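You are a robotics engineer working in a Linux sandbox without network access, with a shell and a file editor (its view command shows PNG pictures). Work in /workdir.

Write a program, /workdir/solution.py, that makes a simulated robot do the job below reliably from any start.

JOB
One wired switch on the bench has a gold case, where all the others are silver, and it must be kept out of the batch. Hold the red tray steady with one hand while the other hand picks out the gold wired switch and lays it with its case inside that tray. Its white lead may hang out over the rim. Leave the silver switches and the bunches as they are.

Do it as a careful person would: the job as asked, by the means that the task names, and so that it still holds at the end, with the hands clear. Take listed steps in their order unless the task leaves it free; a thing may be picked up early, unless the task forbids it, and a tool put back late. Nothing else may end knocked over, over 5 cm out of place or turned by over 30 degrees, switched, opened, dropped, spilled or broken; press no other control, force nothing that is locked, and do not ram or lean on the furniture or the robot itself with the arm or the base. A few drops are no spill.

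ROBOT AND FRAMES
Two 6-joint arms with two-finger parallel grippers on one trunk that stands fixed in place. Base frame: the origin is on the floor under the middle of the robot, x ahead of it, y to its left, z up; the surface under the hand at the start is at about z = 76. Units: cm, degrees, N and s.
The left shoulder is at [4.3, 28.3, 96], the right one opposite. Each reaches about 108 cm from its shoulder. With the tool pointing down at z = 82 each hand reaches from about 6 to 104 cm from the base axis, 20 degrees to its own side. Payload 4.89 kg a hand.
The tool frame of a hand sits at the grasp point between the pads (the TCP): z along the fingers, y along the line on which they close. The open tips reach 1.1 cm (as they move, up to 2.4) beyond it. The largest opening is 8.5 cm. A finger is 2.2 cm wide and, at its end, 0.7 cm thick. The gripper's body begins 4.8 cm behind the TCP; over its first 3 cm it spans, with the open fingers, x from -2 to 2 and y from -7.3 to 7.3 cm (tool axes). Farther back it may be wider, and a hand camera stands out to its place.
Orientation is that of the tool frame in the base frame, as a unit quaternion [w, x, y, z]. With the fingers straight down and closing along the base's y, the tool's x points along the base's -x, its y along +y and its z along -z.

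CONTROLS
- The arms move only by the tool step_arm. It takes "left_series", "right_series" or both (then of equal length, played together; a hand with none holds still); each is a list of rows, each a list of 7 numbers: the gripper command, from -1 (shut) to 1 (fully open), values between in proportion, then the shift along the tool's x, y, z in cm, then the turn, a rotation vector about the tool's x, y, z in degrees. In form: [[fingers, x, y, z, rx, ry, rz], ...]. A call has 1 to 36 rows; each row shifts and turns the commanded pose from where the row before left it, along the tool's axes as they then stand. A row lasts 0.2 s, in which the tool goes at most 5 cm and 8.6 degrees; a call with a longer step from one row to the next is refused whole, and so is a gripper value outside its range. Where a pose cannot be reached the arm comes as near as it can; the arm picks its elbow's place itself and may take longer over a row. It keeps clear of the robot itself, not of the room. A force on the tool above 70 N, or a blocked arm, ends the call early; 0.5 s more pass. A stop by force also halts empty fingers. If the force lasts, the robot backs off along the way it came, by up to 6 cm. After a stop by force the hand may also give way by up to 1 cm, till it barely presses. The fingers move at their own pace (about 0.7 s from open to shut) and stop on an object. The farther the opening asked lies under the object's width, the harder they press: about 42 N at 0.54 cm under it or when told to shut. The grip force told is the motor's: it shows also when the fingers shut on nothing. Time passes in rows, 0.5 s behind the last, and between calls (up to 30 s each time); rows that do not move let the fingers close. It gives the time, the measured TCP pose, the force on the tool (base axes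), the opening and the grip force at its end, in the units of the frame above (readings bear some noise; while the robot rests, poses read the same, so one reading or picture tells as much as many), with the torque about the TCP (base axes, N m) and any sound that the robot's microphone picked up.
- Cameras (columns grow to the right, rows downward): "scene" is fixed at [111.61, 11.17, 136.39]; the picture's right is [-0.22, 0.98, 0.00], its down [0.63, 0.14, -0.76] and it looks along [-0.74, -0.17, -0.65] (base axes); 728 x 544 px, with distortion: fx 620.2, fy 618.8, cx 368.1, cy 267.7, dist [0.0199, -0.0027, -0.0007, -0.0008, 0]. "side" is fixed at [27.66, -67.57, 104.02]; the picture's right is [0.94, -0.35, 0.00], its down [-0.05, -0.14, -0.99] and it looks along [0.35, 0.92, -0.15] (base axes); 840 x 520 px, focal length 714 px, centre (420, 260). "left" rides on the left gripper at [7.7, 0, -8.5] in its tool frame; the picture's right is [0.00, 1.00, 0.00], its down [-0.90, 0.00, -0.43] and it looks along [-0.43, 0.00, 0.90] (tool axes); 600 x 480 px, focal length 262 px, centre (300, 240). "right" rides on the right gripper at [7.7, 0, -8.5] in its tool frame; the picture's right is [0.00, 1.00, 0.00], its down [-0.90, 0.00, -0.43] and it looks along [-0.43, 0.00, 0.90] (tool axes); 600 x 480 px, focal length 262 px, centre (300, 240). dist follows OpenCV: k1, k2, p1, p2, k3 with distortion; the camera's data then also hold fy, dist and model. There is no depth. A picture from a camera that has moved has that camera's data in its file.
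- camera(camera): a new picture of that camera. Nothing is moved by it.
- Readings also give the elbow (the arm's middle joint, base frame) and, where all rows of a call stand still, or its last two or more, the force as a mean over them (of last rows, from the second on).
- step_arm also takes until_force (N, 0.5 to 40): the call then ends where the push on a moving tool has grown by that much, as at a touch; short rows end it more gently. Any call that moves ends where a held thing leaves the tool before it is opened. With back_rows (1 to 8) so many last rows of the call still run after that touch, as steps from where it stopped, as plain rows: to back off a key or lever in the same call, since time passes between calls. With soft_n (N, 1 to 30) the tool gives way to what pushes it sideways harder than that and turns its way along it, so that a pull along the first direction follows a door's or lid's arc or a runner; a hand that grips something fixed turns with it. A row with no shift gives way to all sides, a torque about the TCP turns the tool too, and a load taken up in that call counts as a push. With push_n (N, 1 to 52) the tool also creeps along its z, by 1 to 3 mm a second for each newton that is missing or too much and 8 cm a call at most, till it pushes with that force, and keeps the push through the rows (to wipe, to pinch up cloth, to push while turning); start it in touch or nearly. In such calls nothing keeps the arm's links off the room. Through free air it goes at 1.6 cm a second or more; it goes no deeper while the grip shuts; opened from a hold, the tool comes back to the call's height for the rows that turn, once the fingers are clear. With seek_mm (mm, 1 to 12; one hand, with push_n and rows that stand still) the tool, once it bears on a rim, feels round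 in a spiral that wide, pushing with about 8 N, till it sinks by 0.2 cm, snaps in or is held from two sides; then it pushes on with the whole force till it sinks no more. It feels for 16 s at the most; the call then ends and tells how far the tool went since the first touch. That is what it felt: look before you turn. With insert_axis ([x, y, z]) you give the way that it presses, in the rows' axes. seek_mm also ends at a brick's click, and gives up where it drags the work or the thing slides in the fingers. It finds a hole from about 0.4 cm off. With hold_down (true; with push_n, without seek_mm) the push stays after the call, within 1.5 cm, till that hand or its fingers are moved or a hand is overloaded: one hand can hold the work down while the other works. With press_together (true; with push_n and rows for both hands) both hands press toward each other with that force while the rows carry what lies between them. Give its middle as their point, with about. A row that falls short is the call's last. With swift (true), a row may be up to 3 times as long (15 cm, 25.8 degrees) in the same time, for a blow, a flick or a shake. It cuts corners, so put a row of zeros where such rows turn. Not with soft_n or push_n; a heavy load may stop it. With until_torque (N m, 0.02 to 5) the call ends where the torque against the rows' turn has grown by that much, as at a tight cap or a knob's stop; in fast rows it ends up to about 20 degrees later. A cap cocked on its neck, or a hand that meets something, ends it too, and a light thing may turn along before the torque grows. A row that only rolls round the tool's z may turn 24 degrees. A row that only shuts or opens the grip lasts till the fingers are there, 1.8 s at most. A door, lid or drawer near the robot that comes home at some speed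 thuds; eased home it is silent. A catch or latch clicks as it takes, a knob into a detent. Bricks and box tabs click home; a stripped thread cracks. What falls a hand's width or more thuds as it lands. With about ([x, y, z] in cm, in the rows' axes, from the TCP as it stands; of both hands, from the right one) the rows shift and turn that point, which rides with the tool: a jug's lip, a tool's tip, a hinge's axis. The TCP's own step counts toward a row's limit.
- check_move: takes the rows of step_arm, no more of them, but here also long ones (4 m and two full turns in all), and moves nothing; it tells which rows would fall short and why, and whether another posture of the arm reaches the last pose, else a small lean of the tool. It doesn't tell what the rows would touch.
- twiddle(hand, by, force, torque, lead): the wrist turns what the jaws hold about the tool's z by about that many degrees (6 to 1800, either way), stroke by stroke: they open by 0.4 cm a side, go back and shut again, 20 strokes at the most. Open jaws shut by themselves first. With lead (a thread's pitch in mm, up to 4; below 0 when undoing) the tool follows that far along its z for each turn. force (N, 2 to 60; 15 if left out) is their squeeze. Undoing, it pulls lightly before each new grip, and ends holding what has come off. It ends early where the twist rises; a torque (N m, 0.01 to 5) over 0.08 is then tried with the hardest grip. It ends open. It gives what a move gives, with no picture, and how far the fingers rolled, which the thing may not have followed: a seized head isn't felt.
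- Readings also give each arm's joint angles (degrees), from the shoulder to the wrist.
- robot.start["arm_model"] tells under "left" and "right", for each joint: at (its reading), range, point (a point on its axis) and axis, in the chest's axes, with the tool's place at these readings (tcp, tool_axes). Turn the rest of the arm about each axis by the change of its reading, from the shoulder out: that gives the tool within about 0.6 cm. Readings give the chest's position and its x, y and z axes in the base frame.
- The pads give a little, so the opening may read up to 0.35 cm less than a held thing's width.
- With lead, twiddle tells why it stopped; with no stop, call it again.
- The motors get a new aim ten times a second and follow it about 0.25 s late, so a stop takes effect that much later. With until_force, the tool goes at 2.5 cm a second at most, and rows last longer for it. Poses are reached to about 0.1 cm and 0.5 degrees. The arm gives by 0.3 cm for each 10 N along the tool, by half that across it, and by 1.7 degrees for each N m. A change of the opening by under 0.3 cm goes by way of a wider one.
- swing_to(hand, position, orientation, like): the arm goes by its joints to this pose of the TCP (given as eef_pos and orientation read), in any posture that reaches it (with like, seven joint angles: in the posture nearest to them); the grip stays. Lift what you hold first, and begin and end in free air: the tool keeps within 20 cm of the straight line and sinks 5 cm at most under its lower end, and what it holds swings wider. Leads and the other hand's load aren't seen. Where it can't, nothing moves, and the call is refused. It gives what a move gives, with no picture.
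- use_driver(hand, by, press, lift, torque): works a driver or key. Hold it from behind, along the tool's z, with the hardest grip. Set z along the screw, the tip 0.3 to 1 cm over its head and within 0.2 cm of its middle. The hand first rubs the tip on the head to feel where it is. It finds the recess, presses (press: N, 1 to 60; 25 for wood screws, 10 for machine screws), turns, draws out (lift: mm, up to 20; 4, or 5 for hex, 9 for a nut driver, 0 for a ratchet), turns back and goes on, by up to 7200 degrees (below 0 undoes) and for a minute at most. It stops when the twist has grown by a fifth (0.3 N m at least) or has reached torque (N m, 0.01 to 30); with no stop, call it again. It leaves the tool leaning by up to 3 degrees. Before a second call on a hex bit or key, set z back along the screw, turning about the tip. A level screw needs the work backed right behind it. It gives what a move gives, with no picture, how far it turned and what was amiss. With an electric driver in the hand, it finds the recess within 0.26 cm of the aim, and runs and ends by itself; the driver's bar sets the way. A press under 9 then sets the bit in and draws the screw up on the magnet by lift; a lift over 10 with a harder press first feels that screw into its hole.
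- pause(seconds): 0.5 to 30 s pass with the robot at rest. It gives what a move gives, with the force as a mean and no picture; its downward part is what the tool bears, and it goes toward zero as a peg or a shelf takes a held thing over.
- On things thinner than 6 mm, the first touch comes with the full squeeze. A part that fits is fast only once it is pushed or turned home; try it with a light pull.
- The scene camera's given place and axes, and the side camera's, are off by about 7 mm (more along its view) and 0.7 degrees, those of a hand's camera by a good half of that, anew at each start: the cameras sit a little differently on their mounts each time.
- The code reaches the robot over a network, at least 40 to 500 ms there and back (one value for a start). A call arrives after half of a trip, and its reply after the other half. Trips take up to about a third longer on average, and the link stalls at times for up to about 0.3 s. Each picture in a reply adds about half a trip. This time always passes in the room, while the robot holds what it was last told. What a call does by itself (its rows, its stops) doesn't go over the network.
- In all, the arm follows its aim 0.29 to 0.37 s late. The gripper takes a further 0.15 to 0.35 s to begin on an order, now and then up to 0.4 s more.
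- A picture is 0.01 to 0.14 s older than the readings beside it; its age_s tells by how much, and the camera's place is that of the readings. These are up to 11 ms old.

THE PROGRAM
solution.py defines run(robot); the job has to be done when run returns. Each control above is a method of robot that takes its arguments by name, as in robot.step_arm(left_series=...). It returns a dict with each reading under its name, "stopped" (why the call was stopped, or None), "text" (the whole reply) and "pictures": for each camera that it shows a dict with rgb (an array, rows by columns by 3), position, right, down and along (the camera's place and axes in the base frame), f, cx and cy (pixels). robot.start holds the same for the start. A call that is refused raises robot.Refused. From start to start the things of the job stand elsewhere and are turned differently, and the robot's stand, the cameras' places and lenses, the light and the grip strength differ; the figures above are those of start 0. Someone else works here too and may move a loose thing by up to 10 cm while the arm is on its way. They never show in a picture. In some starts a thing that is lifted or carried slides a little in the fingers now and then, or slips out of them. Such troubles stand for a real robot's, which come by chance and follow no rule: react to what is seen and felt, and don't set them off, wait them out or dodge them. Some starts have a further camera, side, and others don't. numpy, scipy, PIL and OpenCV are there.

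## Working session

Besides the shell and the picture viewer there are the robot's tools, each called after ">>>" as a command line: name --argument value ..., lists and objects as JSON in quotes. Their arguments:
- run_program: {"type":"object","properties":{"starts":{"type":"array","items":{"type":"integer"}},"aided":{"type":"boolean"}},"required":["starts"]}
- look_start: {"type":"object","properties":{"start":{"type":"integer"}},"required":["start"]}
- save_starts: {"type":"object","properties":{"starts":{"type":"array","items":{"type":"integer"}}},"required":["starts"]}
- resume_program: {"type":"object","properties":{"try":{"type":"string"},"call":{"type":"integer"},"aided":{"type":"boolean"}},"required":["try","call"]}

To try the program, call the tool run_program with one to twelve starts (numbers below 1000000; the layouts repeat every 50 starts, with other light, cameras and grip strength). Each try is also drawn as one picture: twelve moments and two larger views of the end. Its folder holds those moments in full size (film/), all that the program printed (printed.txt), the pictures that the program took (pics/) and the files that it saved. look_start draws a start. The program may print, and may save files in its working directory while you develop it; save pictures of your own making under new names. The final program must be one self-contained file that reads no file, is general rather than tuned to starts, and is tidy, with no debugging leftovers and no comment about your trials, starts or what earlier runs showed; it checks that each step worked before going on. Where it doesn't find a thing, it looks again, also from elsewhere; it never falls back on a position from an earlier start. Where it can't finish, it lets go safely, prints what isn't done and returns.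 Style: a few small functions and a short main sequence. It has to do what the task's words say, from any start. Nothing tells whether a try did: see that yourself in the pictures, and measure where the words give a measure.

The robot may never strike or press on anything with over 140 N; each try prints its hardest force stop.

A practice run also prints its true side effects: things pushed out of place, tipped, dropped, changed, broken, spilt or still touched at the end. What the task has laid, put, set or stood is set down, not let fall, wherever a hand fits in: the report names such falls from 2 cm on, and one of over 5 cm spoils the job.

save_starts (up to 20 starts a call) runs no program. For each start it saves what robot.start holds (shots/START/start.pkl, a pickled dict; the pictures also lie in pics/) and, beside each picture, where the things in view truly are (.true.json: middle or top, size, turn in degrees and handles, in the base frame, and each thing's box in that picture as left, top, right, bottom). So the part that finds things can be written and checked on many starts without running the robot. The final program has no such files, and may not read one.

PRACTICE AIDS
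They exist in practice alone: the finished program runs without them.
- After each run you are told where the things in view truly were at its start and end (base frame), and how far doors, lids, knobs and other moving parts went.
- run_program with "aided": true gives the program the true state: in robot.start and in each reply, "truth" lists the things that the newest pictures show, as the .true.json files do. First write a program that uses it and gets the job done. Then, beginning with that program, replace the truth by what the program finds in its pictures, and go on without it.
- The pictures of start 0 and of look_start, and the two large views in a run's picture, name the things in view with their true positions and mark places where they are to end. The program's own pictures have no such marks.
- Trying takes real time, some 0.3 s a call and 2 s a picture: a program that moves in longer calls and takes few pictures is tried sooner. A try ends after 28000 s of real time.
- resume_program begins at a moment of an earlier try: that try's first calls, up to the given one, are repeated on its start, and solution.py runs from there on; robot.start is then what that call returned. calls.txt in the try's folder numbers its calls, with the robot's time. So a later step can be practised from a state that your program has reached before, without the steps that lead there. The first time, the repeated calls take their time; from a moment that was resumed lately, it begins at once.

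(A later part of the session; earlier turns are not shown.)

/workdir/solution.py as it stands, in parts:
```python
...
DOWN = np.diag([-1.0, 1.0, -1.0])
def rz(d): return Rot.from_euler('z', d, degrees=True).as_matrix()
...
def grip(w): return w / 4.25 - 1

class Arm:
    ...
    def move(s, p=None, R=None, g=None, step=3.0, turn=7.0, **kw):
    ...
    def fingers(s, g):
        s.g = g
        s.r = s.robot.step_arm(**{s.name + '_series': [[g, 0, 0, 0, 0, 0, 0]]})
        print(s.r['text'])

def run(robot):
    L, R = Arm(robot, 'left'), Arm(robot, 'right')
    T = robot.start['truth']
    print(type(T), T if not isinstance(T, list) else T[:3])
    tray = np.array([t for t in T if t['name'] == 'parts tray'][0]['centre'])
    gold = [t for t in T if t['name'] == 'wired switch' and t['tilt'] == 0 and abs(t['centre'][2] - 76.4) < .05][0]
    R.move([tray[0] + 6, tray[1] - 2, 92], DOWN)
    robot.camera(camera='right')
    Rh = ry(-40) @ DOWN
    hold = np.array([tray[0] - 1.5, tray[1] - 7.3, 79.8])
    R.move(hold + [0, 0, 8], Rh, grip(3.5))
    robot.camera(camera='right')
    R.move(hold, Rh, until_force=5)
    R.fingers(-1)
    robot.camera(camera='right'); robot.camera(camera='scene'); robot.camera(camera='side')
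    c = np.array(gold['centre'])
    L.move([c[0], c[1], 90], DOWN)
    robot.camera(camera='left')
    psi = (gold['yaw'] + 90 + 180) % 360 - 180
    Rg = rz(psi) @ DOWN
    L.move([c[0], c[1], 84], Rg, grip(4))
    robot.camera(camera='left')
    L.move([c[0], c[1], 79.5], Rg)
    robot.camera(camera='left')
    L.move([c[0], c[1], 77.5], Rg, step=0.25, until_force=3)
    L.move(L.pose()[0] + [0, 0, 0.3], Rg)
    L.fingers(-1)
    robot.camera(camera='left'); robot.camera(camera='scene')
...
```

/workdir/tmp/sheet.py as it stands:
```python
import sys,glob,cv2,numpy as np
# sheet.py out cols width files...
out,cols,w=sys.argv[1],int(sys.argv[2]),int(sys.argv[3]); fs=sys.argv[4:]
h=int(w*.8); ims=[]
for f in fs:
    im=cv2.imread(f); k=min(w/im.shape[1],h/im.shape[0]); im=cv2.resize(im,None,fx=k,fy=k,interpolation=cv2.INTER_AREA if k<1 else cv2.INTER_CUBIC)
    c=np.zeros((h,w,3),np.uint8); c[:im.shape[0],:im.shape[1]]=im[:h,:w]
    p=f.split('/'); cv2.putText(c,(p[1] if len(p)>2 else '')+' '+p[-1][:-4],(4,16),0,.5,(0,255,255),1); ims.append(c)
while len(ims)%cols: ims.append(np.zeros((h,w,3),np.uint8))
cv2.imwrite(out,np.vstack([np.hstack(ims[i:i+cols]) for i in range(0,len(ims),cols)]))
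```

View /workdir/tmp/s.png

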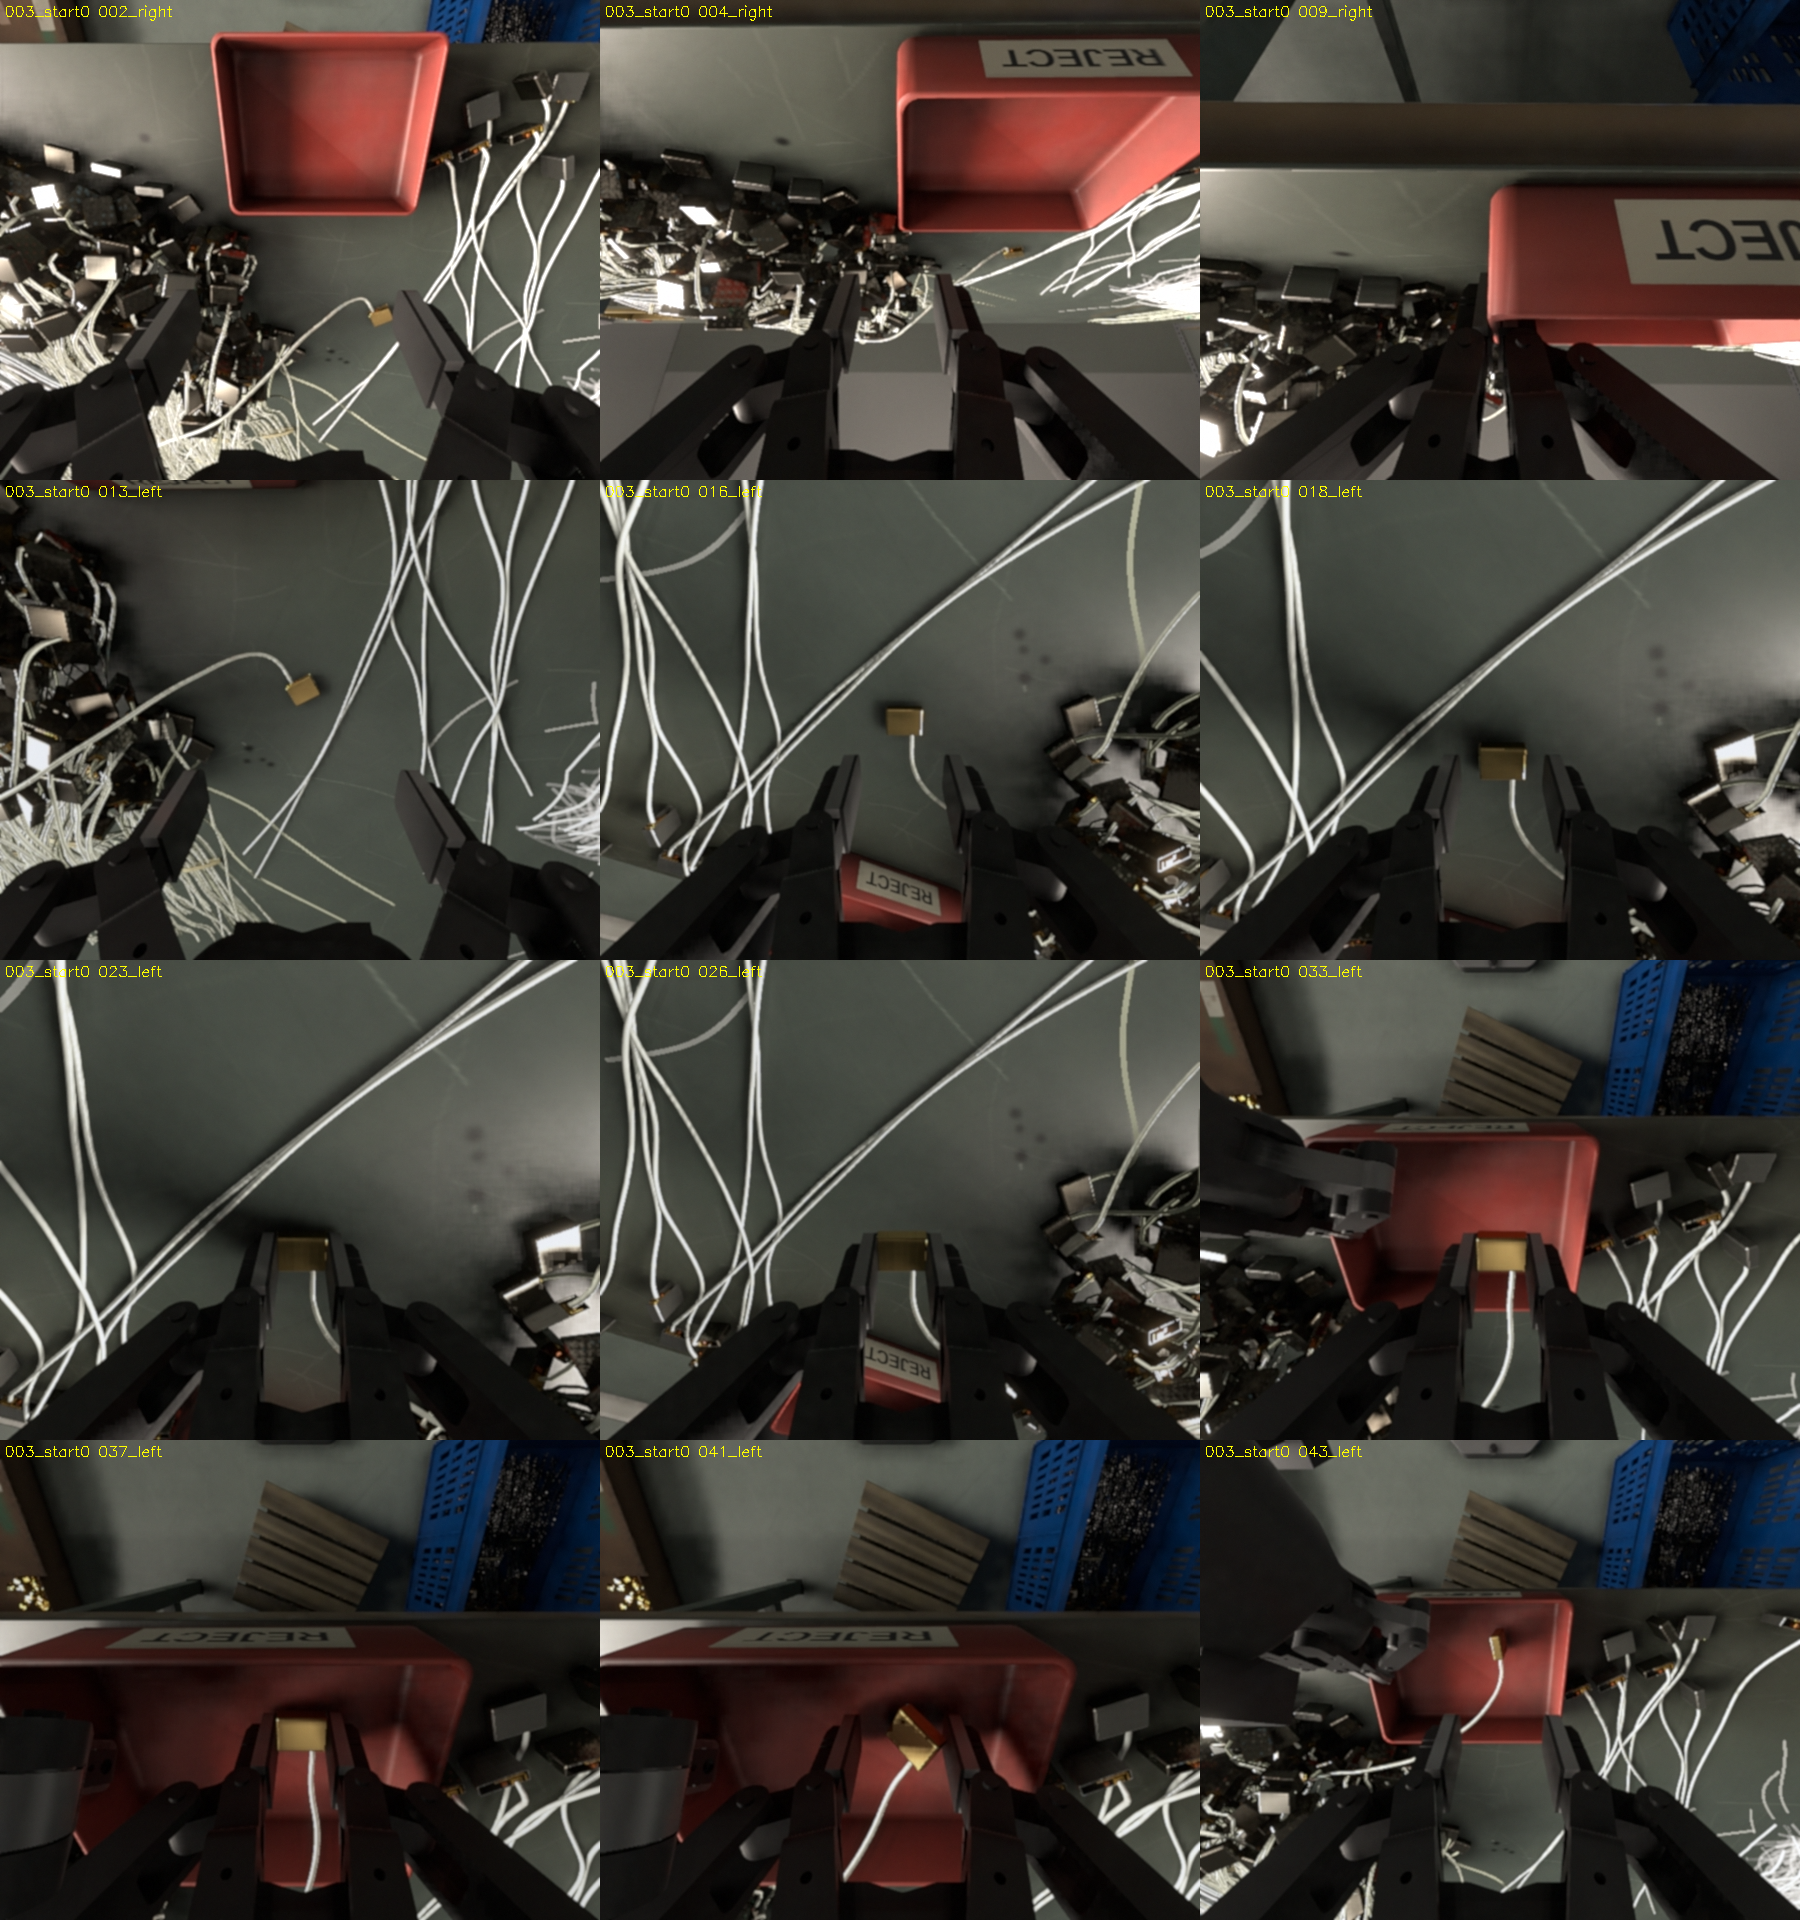

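View /workdir/tmp/s2.png

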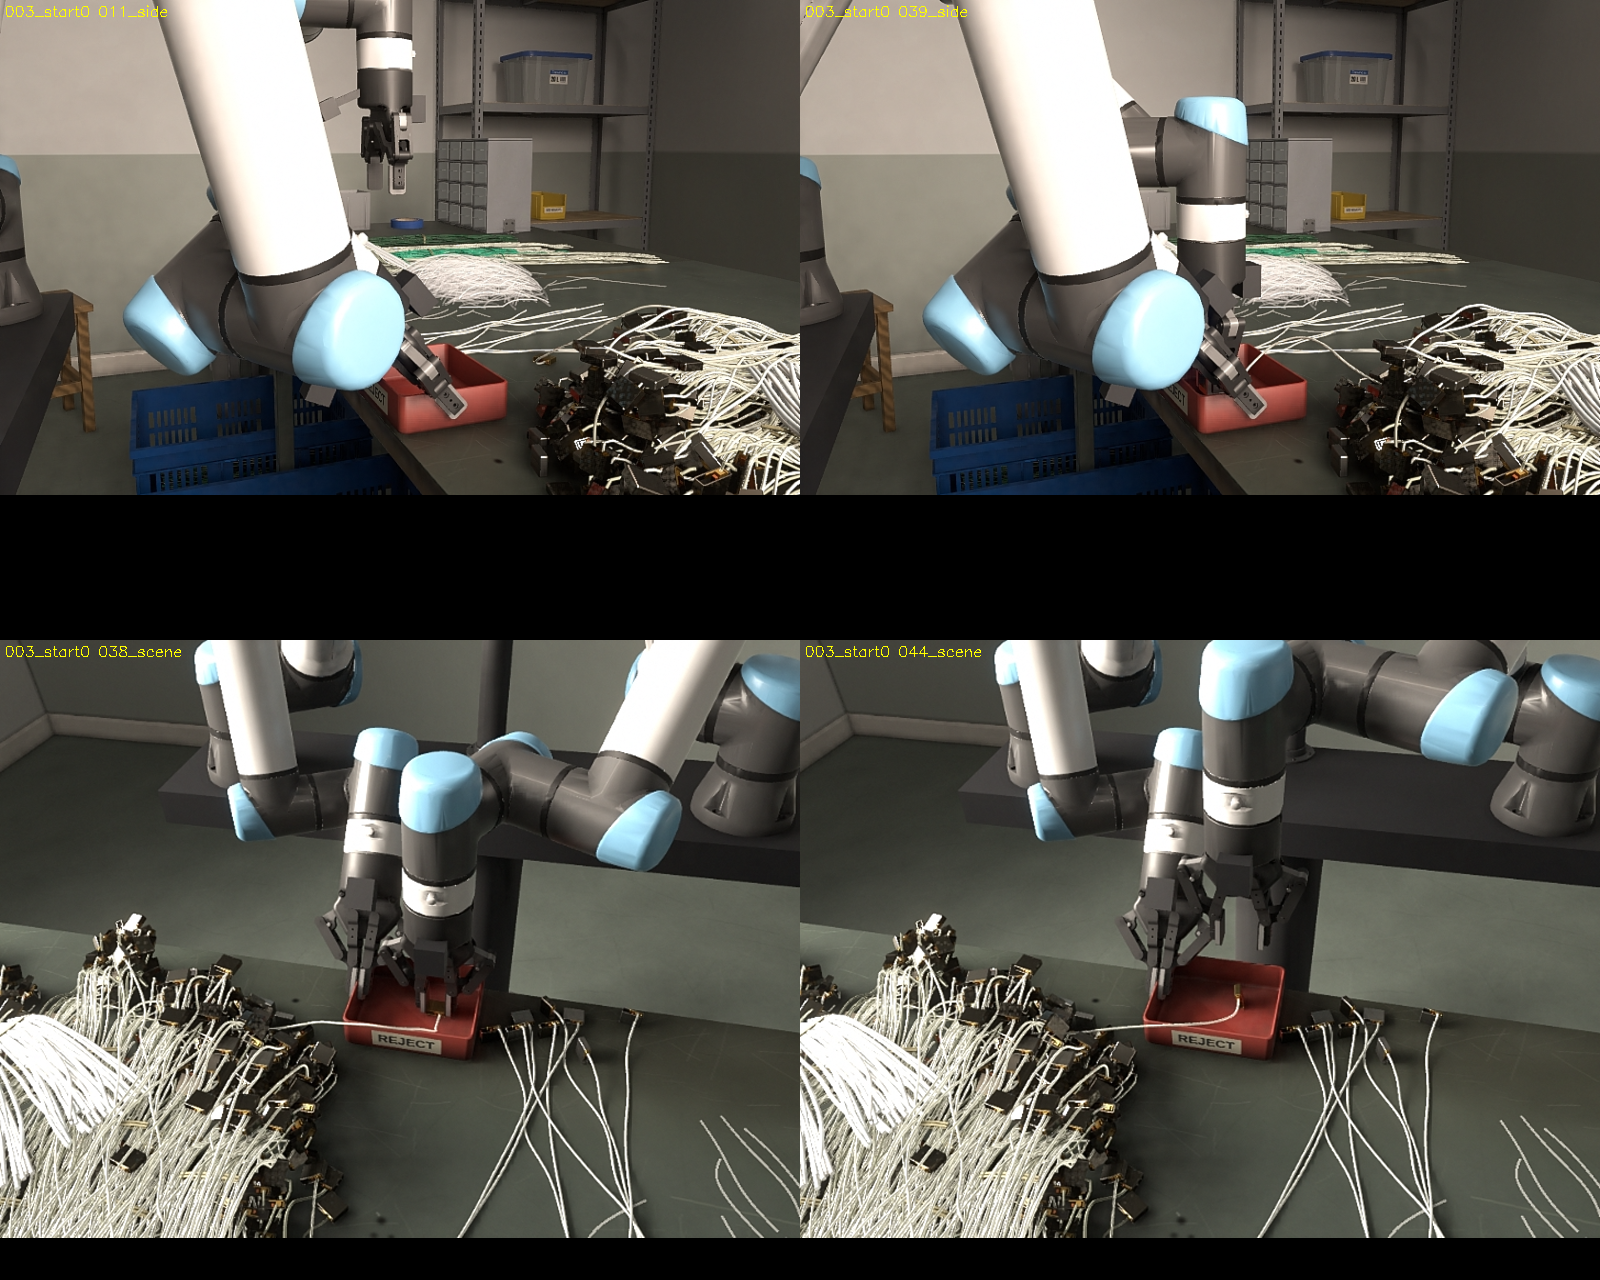

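```bash
cd /workdir; cp solution.py tmp/explore1.py; python3 - <<'E'
s=open('solution.py').read()
s=s[:s.index('def run')]+'''
def run(robot):
    L, R = Arm(robot, 'left'), Arm(robot, 'right')
    T = robot.start['truth']
    gold = [t for t in T if t['name'] == 'wired switch' and t['tilt'] == 0 and abs(t['centre'][2] - 76.4) < .05][0]
    c = np.array(gold['centre'])
    R.move([50, -35, 110], DOWN)
    L.move([c[0], c[1], 92], DOWN)
    robot.camera(camera='left')
    psi = (gold['yaw'] + 90 + 90) % 180 - 90
    Rg = rz(psi) @ DOWN
    L.move([c[0], c[1], 84], Rg, grip(4))
    L.move([c[0], c[1], 78.45], Rg, step=1)
    L.fingers(-1)
    for z in (85, 95, 108):
        L.move([c[0], c[1], z], Rg, step=1.5)
        robot.camera(camera='scene'); robot.camera(camera='side')
    robot.pause(seconds=3)
    robot.camera(camera='scene'); robot.camera(camera='side')
'''
open('solution.py','w').write(s)
E
```

```text
(no output)
```

>>> run_program --starts '[0,6]' --aided true

```text
start 0: the program ran to its end; ended at 24 s after 18 calls; force stops 0; side effects: switch is still touched; picture: runs/004_start0/film.png
truly, at the start (base frame, cm): wired switch middle [75.9, 6.5, 76.4], turned 119.0 degrees; parts tray middle [56.2, -1.0, 78.0], turned -90.0 degrees; red parts tray top [56.2, -1.0, 76.3], turned -90.0 degrees; wired switch middle [62.8, -20.4, 87.0], turned -100.0 degrees; wired switch middle [63.1, -21.3, 86.2], turned -76.0 degrees; wired switch middle [64.6, -25.6, 85.8], turned -72.0 degrees; wired switch middle [68.6, -20.2, 85.7], turned -75.0 degrees; wired switch middle [70.1, -23.5, 85.8], turned -91.0 degrees; wired switch middle [70.6, -18.9, 84.9], turned -109.0 degrees; wired switch middle [58.8, 18.8, 77.2], turned -153.0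 degrees; wired switch middle [65.6, -18.1, 82.6], turned -93.0 degrees; wired switch middle [71.5, -17.4, 84.3], turned -88.0 degrees; wired switch middle [61.4, -35.1, 84.3], turned -47.0 degrees; wired switch middle [64.7, -17.5, 81.6], turned -105.0 degrees; wired switch middle [52.4, 24.3, 76.9], turned -103.0 degrees; wired switch middle [56.2, 14.9, 76.9], turned -65.0 degrees
truly, at the end (base frame, cm): wired switch middle [75.7, 6.3, 105.7], turned 119.0 degrees; parts tray middle [56.2, -1.0, 78.0], turned -90.0 degrees; red parts tray top [56.2, -1.0, 76.3], turned -90.0 degrees; switch lead middle [76.2, -6.8, 100.2]; wired switch middle [79.3, -8.9, 85.1], turned -96.0 degrees; wired switch middle [76.9, -9.1, 84.9], turned -93.0 degrees; wired switch middle [61.4, -35.1, 84.2], turned -47.0 degrees; wired switch middle [79.3, -11.9, 86.6], turned -88.0 degrees; wired switch middle [80.4, -11.3, 85.4], turned -112.0 degrees; wired switch middle [64.6, -25.7, 85.8], turned -73.0 degrees; wired switch middle [62.8, -20.4, 87.0], turned -101.0 degrees; wired switch middle [73.0, -13.0, 85.0], turned -87.0 degrees; wired switch middle [63.2, -21.3, 86.2], turned -75.0 degrees; wired switch middle [74.5, -13.6, 84.3], turned -118.0 degrees; switch lead middle [77.0, 8.9, 76.2]; switch lead middle [78.0, 9.8, 76.2]
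right t 2.3 to [ 50. -35. 110.] err [ 0.31  0.03 -0.13] 0.2 F [0.1, -0.6, 0.5] w 8.52 0.2 None [] [-8.4, -8.5, 0.0, 104.3, 95.9, 89.9, -8.4]
left t 4.7 to [75.9  6.5 92. ] err [ 0.11 -0.05  0.15] 0.2 F [1.2, -0.8, -0.8] w 8.51 0.1 None [] [17.1, 44.1, 0.0, 60.9, 104.9, 90.0, 17.1]
left t 6.9 to [75.9  6.5 84. ] err [-0.05 -0.13 -0.04] 0.2 F [0.1, 0.2, 0.4] w 4.0 0.2 None [] [17.1, 47.9, 0.0, 66.7, 114.8, 89.9, 46.1]
left t 8.9 to [75.9   6.5  78.45] err [ 0.    0.19 -0.02] 0.2 F [0.1, -0.1, -0.5] w 4.0 0.1 None [] [16.9, 51.5, 0.0, 68.9, 120.6, 89.8, 45.8]
t: 10.9
left_eef_pos: [75.9, 6.68, 78.43]
left_orientation: [0.001, -0.25, 0.968, 0.002]
left_force: [-0.2, 1.0, -0.2]
left_mean force: [-0.1, 0.13, -0.14]
left_moment: [-0.02, 0.0, -0.01]
left_grip_width: 2.42
left_grasp_force: 41.4
left_joint angles: [17.1, 51.6, 0.0, 68.6, 120.2, 90.3, 46.0]
left_elbow: [37.75, 31.32, 122.48]
right_eef_pos: [50.32, -34.95, 109.89]
right_orientation: [0.0, 0.0, 1.0, 0.0]
right_force: [0.3, -0.6, 0.0]
right_mean force: [0.03, 0.03, 0.01]
right_moment: [0.03, 0.01, -0.03]
right_grip_width: 8.52
right_grasp_force: 0.0
right_joint angles: [-8.3, -8.4, 0.0, 104.1, 95.8, 90.0, -8.3]
right_elbow: [-0.03, -40.43, 138.11]
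left joints allow a turn about the tool's z of: [220.0, -130.0]
chest position: [-0.01, -0.01, 95.98]
chest axes: [[1.0, 0.0, 0.0], [0.0, 1.0, 0.0], [0.0, 0.0, 1.0]]
left t 12.7 to [75.9  6.5 85. ] err [ 0.01  0.2  -0.19] 0.5 F [-0.3, -0.1, -0.8] w 2.42 41.2 None [] [16.8, 47.4, 0.0, 66.3, 113.6, 89.6, 45.7]
left t 15.7 to [75.9  6.5 95. ] err [-0.02 -0.14  0.11] 0.2 F [0.4, 0.6, 0.0] w 2.42 41.6 None [] [17.2, 42.9, 0.0, 58.7, 101.5, 90.1, 46.1]
left t 18.9 to [ 75.9   6.5 108. ] err [-0.11 -0.11 -0.24] 0.2 F [0.6, 0.3, -1.4] w 2.42 42.1 None [] [17.2, 41.7, 0.0, 42.2, 83.8, 90.1, 46.1]

start 6: the program ran to its end; ended at 21 s after 18 calls; force stops 0; side effects: switch is still touched; picture: runs/004_start6/film.png
truly, at the start (base frame, cm): wired switch middle [63.8, 1.2, 76.4], turned 14.0 degrees; parts tray middle [51.2, -6.0, 78.0], turned -90.0 degrees; red parts tray top [51.2, -6.0, 76.3], turned -90.0 degrees; wired switch middle [57.8, -25.4, 87.0], turned -100.0 degrees; wired switch middle [58.1, -26.2, 86.2], turned -76.0 degrees; wired switch middle [59.6, -30.6, 85.8], turned -72.0 degrees; wired switch middle [63.6, -25.2, 85.7], turned -75.0 degrees; wired switch middle [65.1, -28.5, 85.8], turned -91.0 degrees; wired switch middle [65.6, -23.9, 84.9], turned -109.0 degrees; wired switch middle [60.6, -23.1, 82.6], turned -93.0 degrees; wired switch middle [56.4, -40.1, 84.3], turned -47.0 degrees; wired switch middle [66.5, -22.4, 84.3], turned -88.0 degrees; wired switch middle [59.7, -22.5, 81.6], turned -105.0 degrees; wired switch middle [57.7, -35.0, 80.5], turned -159.0 degrees; switch lead middle [70.4, -29.1, 84.1]; switch lead middle [71.4, -27.8, 84.5]
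truly, at the end (base frame, cm): wired switch middle [63.8, 1.1, 106.0], turned 14.0 degrees; parts tray middle [51.2, -6.0, 78.0], turned -90.0 degrees; red parts tray top [51.2, -6.0, 76.3], turned -90.0 degrees; switch lead middle [69.8, -1.8, 99.1]; wired switch middle [57.8, -25.4, 87.0], turned -100.0 degrees; wired switch middle [59.6, -30.6, 85.8], turned -72.0 degrees; wired switch middle [58.2, -26.2, 86.2], turned -76.0 degrees; wired switch middle [56.4, -40.1, 84.3], turned -47.0 degrees; wired switch middle [71.9, -14.1, 84.9], turned -93.0 degrees; wired switch middle [65.1, -28.5, 85.8], turned -91.0 degrees; wired switch middle [74.3, -13.9, 85.1], turned -96.0 degrees; wired switch middle [63.6, -25.2, 85.7], turned -75.0 degrees; wired switch middle [74.3, -16.8, 86.6], turned -88.0 degrees; wired switch middle [68.0, -18.0, 84.9], turned -87.0 degrees; wired switch middle [57.7, -35.0, 80.5], turned -159.0 degrees; wired switch middle [75.4, -16.3, 85.5], turned -113.0 degrees
right t 1.8 to [ 50. -35. 110.] err [-0.1  -0.02 -0.05] 0.2 F [0.3, 0.6, 0.4] w 8.53 0.1 None [] [-8.5, -9.0, 0.0, 104.6, 95.7, 89.9, -8.5]
left t 3.8 to [63.8  1.2 92. ] err [-0.01 -0.01  0.09] 0.1 F [-0.1, -0.3, 0.2] w 8.49 0.0 None [] [24.3, 33.3, 0.0, 79.5, 112.7, 90.1, 24.3]
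left t 6.8 to [63.8  1.2 84. ] err [ 0.06 -0.01 -0.11] 0.2 F [-0.6, -0.5, -0.9] w 3.98 0.0 None [] [24.3, 38.6, 0.0, 83.9, 122.5, 90.0, -51.8]
left t 8.8 to [63.8   1.2  78.45] err [-0.03 -0.01  0.04] 0.3 F [0.1, -0.2, -0.1] w 3.98 0.0 None [] [24.3, 42.7, 0.0, 86.2, 129.1, 90.0, -51.7]
t: 10.3
left_eef_pos: [63.76, 1.19, 78.49]
left_orientation: [0.003, 0.616, 0.788, 0.001]
left_force: [1.0, 0.2, 0.6]
left_mean force: [-0.19, 0.2, 0.03]
left_moment: [-0.01, 0.0, -0.01]
left_grip_width: 2.39
left_grasp_force: 33.8
left_joint angles: [24.3, 42.7, 0.0, 86.2, 129.2, 90.0, -51.7]
left_elbow: [31.88, 29.39, 127.11]
right_eef_pos: [49.93, -35.0, 109.99]
right_orientation: [0.0, 0.0, 1.0, 0.0]
right_force: [0.7, 0.6, -0.3]
right_mean force: [0.08, -0.4, -0.02]
right_moment: [0.0, 0.0, -0.01]
right_grip_width: 8.53
right_grasp_force: 0.1
right_joint angles: [-8.5, -9.0, 0.0, 104.5, 95.5, 90.0, -8.4]
right_elbow: [-0.39, -40.44, 137.98]
left joints allow a turn about the tool's z of: [120.0, -220.0]
chest position: [0.01, 0.01, 95.99]
chest axes: [[1.0, 0.0, 0.0], [0.0, 1.0, 0.0], [0.0, 0.0, 1.0]]
left t 12.1 to [63.8  1.2 85. ] err [-0.04 -0.05 -0.12] 0.1 F [-0.1, 0.3, 0.3] w 2.39 33.5 None [] [24.4, 37.9, 0.0, 83.6, 121.3, 90.0, -51.7]
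left t 14.4 to [63.8  1.2 95. ] err [0.1  0.17 0.06] 0.1 F [0.0, -0.7, -0.4] w 2.39 33.3 None [] [24.1, 31.9, 0.0, 77.2, 109.0, 90.0, -51.9]
left t 17.2 to [ 63.8   1.2 108. ] err [-0.02 -0.14  0.1 ] 0.1 F [0.1, 0.4, 0.3] w 2.39 33.9 None [] [24.4, 28.7, 0.0, 62.7, 91.2, 90.0, -51.7]
```

```bash
cd /workdir; python3 tmp/sheet.py tmp/s.png 4 500 runs/004_start0/pics/*_scene.png runs/004_start0/pics/*_side.png runs/004_start6/pics/*_scene.png runs/004_start6/pics/*_side.png; ls runs/004_start0/pics/*.png;  python3 tmp/sheet.py tmp/s.png 4 500 $(for r in 0 6; do for c in scene side; do ls runs/004_start$r/pics/*_$c.png | head -4; done; done)
```

```text
runs/004_start0/pics/000_left.png
runs/004_start0/pics/000_right.png
runs/004_start0/pics/000_scene.png
runs/004_start0/pics/000_side.png
runs/004_start0/pics/003_left.png
runs/004_start0/pics/010_scene.png
runs/004_start0/pics/011_side.png
runs/004_start0/pics/013_scene.png
runs/004_start0/pics/014_side.png
runs/004_start0/pics/016_scene.png
runs/004_start0/pics/017_side.png
runs/004_start0/pics/019_scene.png
runs/004_start0/pics/020_side.png
```

View /workdir/tmp/s.png

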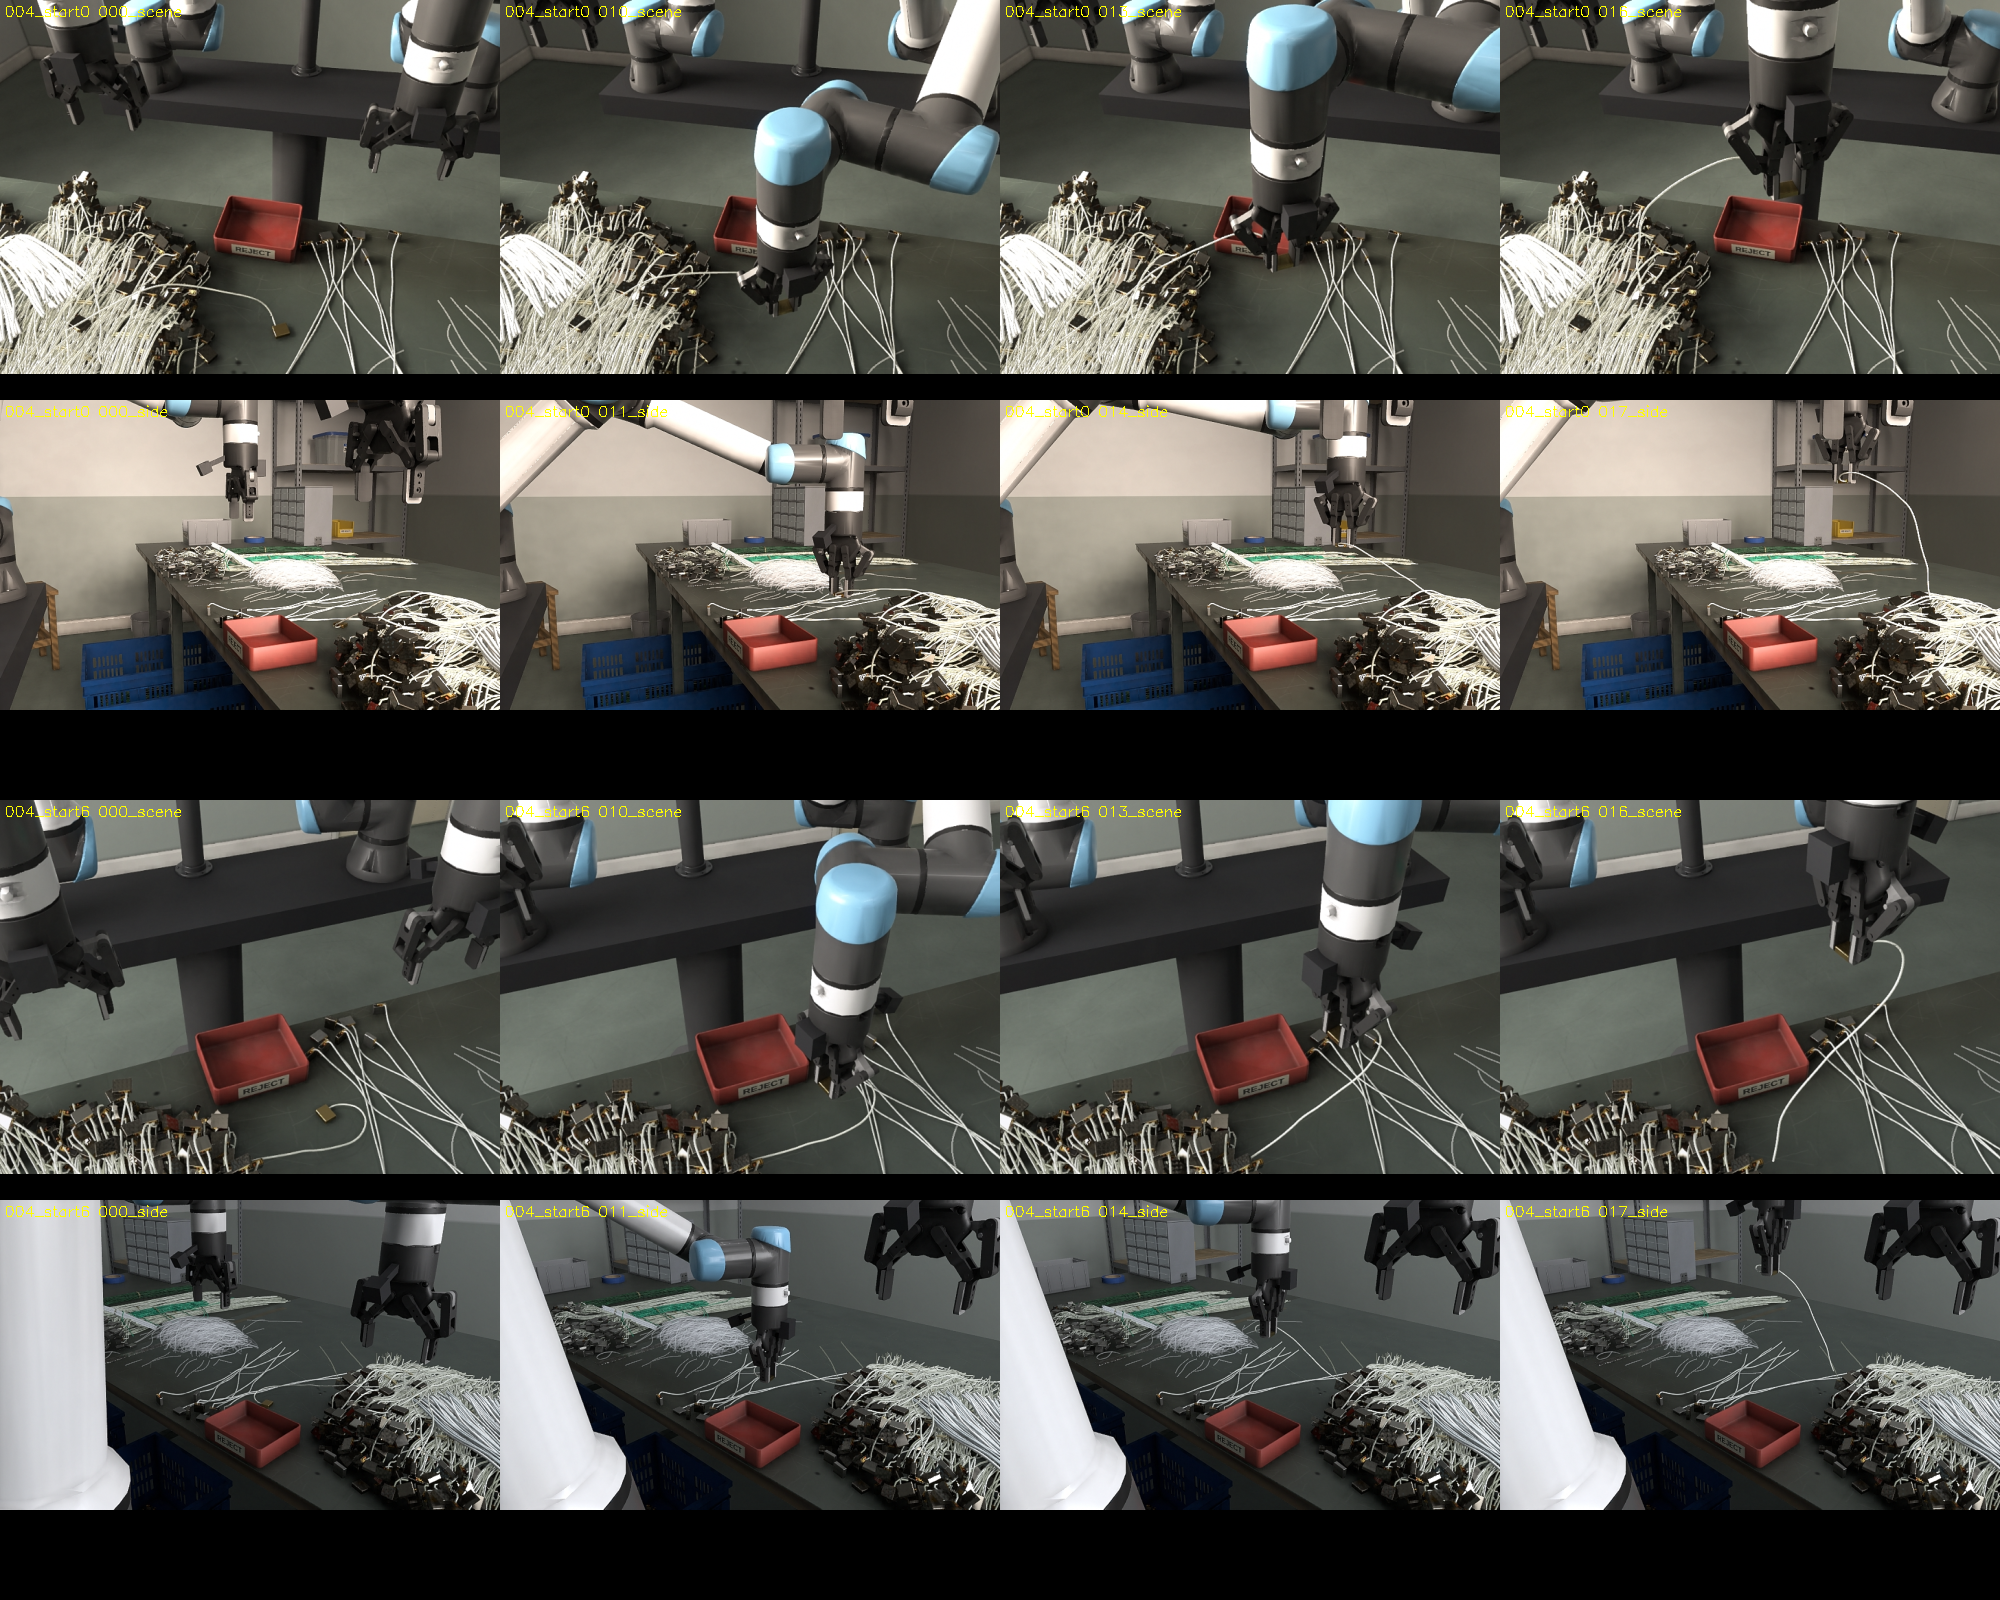

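```bash
cd /workdir; cat > tmp/ortho.py <<'E'
import pickle,json,numpy as np,cv2
def proj(p,X):
    d=X-p['position']; z=d@p['along']
    return p['cx']+p['f']*(d@p['right'])/z, p['cy']+p['f']*(d@p['down'])/z
tiles=[]
k=7
for s in range(30):
    d=pickle.load(open(f'shots/{s}/start.pkl','rb'))
    T=json.load(open(f'shots/{s}/pics/000_scene.true.json'))['things']; g=T[0]; t=T[1]['centre']
    xs=t[0]+38-np.arange(48*k)/k; ys=t[1]+25-np.arange(48*k)/k
    X=np.stack([*np.meshgrid(xs,ys,indexing='ij'),np.full((48*k,48*k),77.)],-1)
    p=d['pictures']['scene']; u,v=proj(p,X)
    im=cv2.remap(p['rgb'],u.astype('f4'),v.astype('f4'),cv2.INTER_LINEAR)
    c=np.array(g['centre']); a=np.radians(g['yaw']+90)
    P=lambda q:(int((t[1]+25-q[1])*k),int((t[0]+38-q[0])*k))
    cv2.circle(im,P(c),16,(0,255,0),1)
    cv2.putText(im,f"{s} exit {(g['yaw']+90+180)%360-180:.0f}",(2,16),0,.6,(0,255,255),2)
    tiles.append(im)
m=np.vstack([np.hstack(tiles[i:i+6]) for i in range(0,30,6)])
cv2.imwrite('tmp/ortho.png',m[...,::-1])
E
python3 tmp/ortho.py
```

```text
(no output)
```

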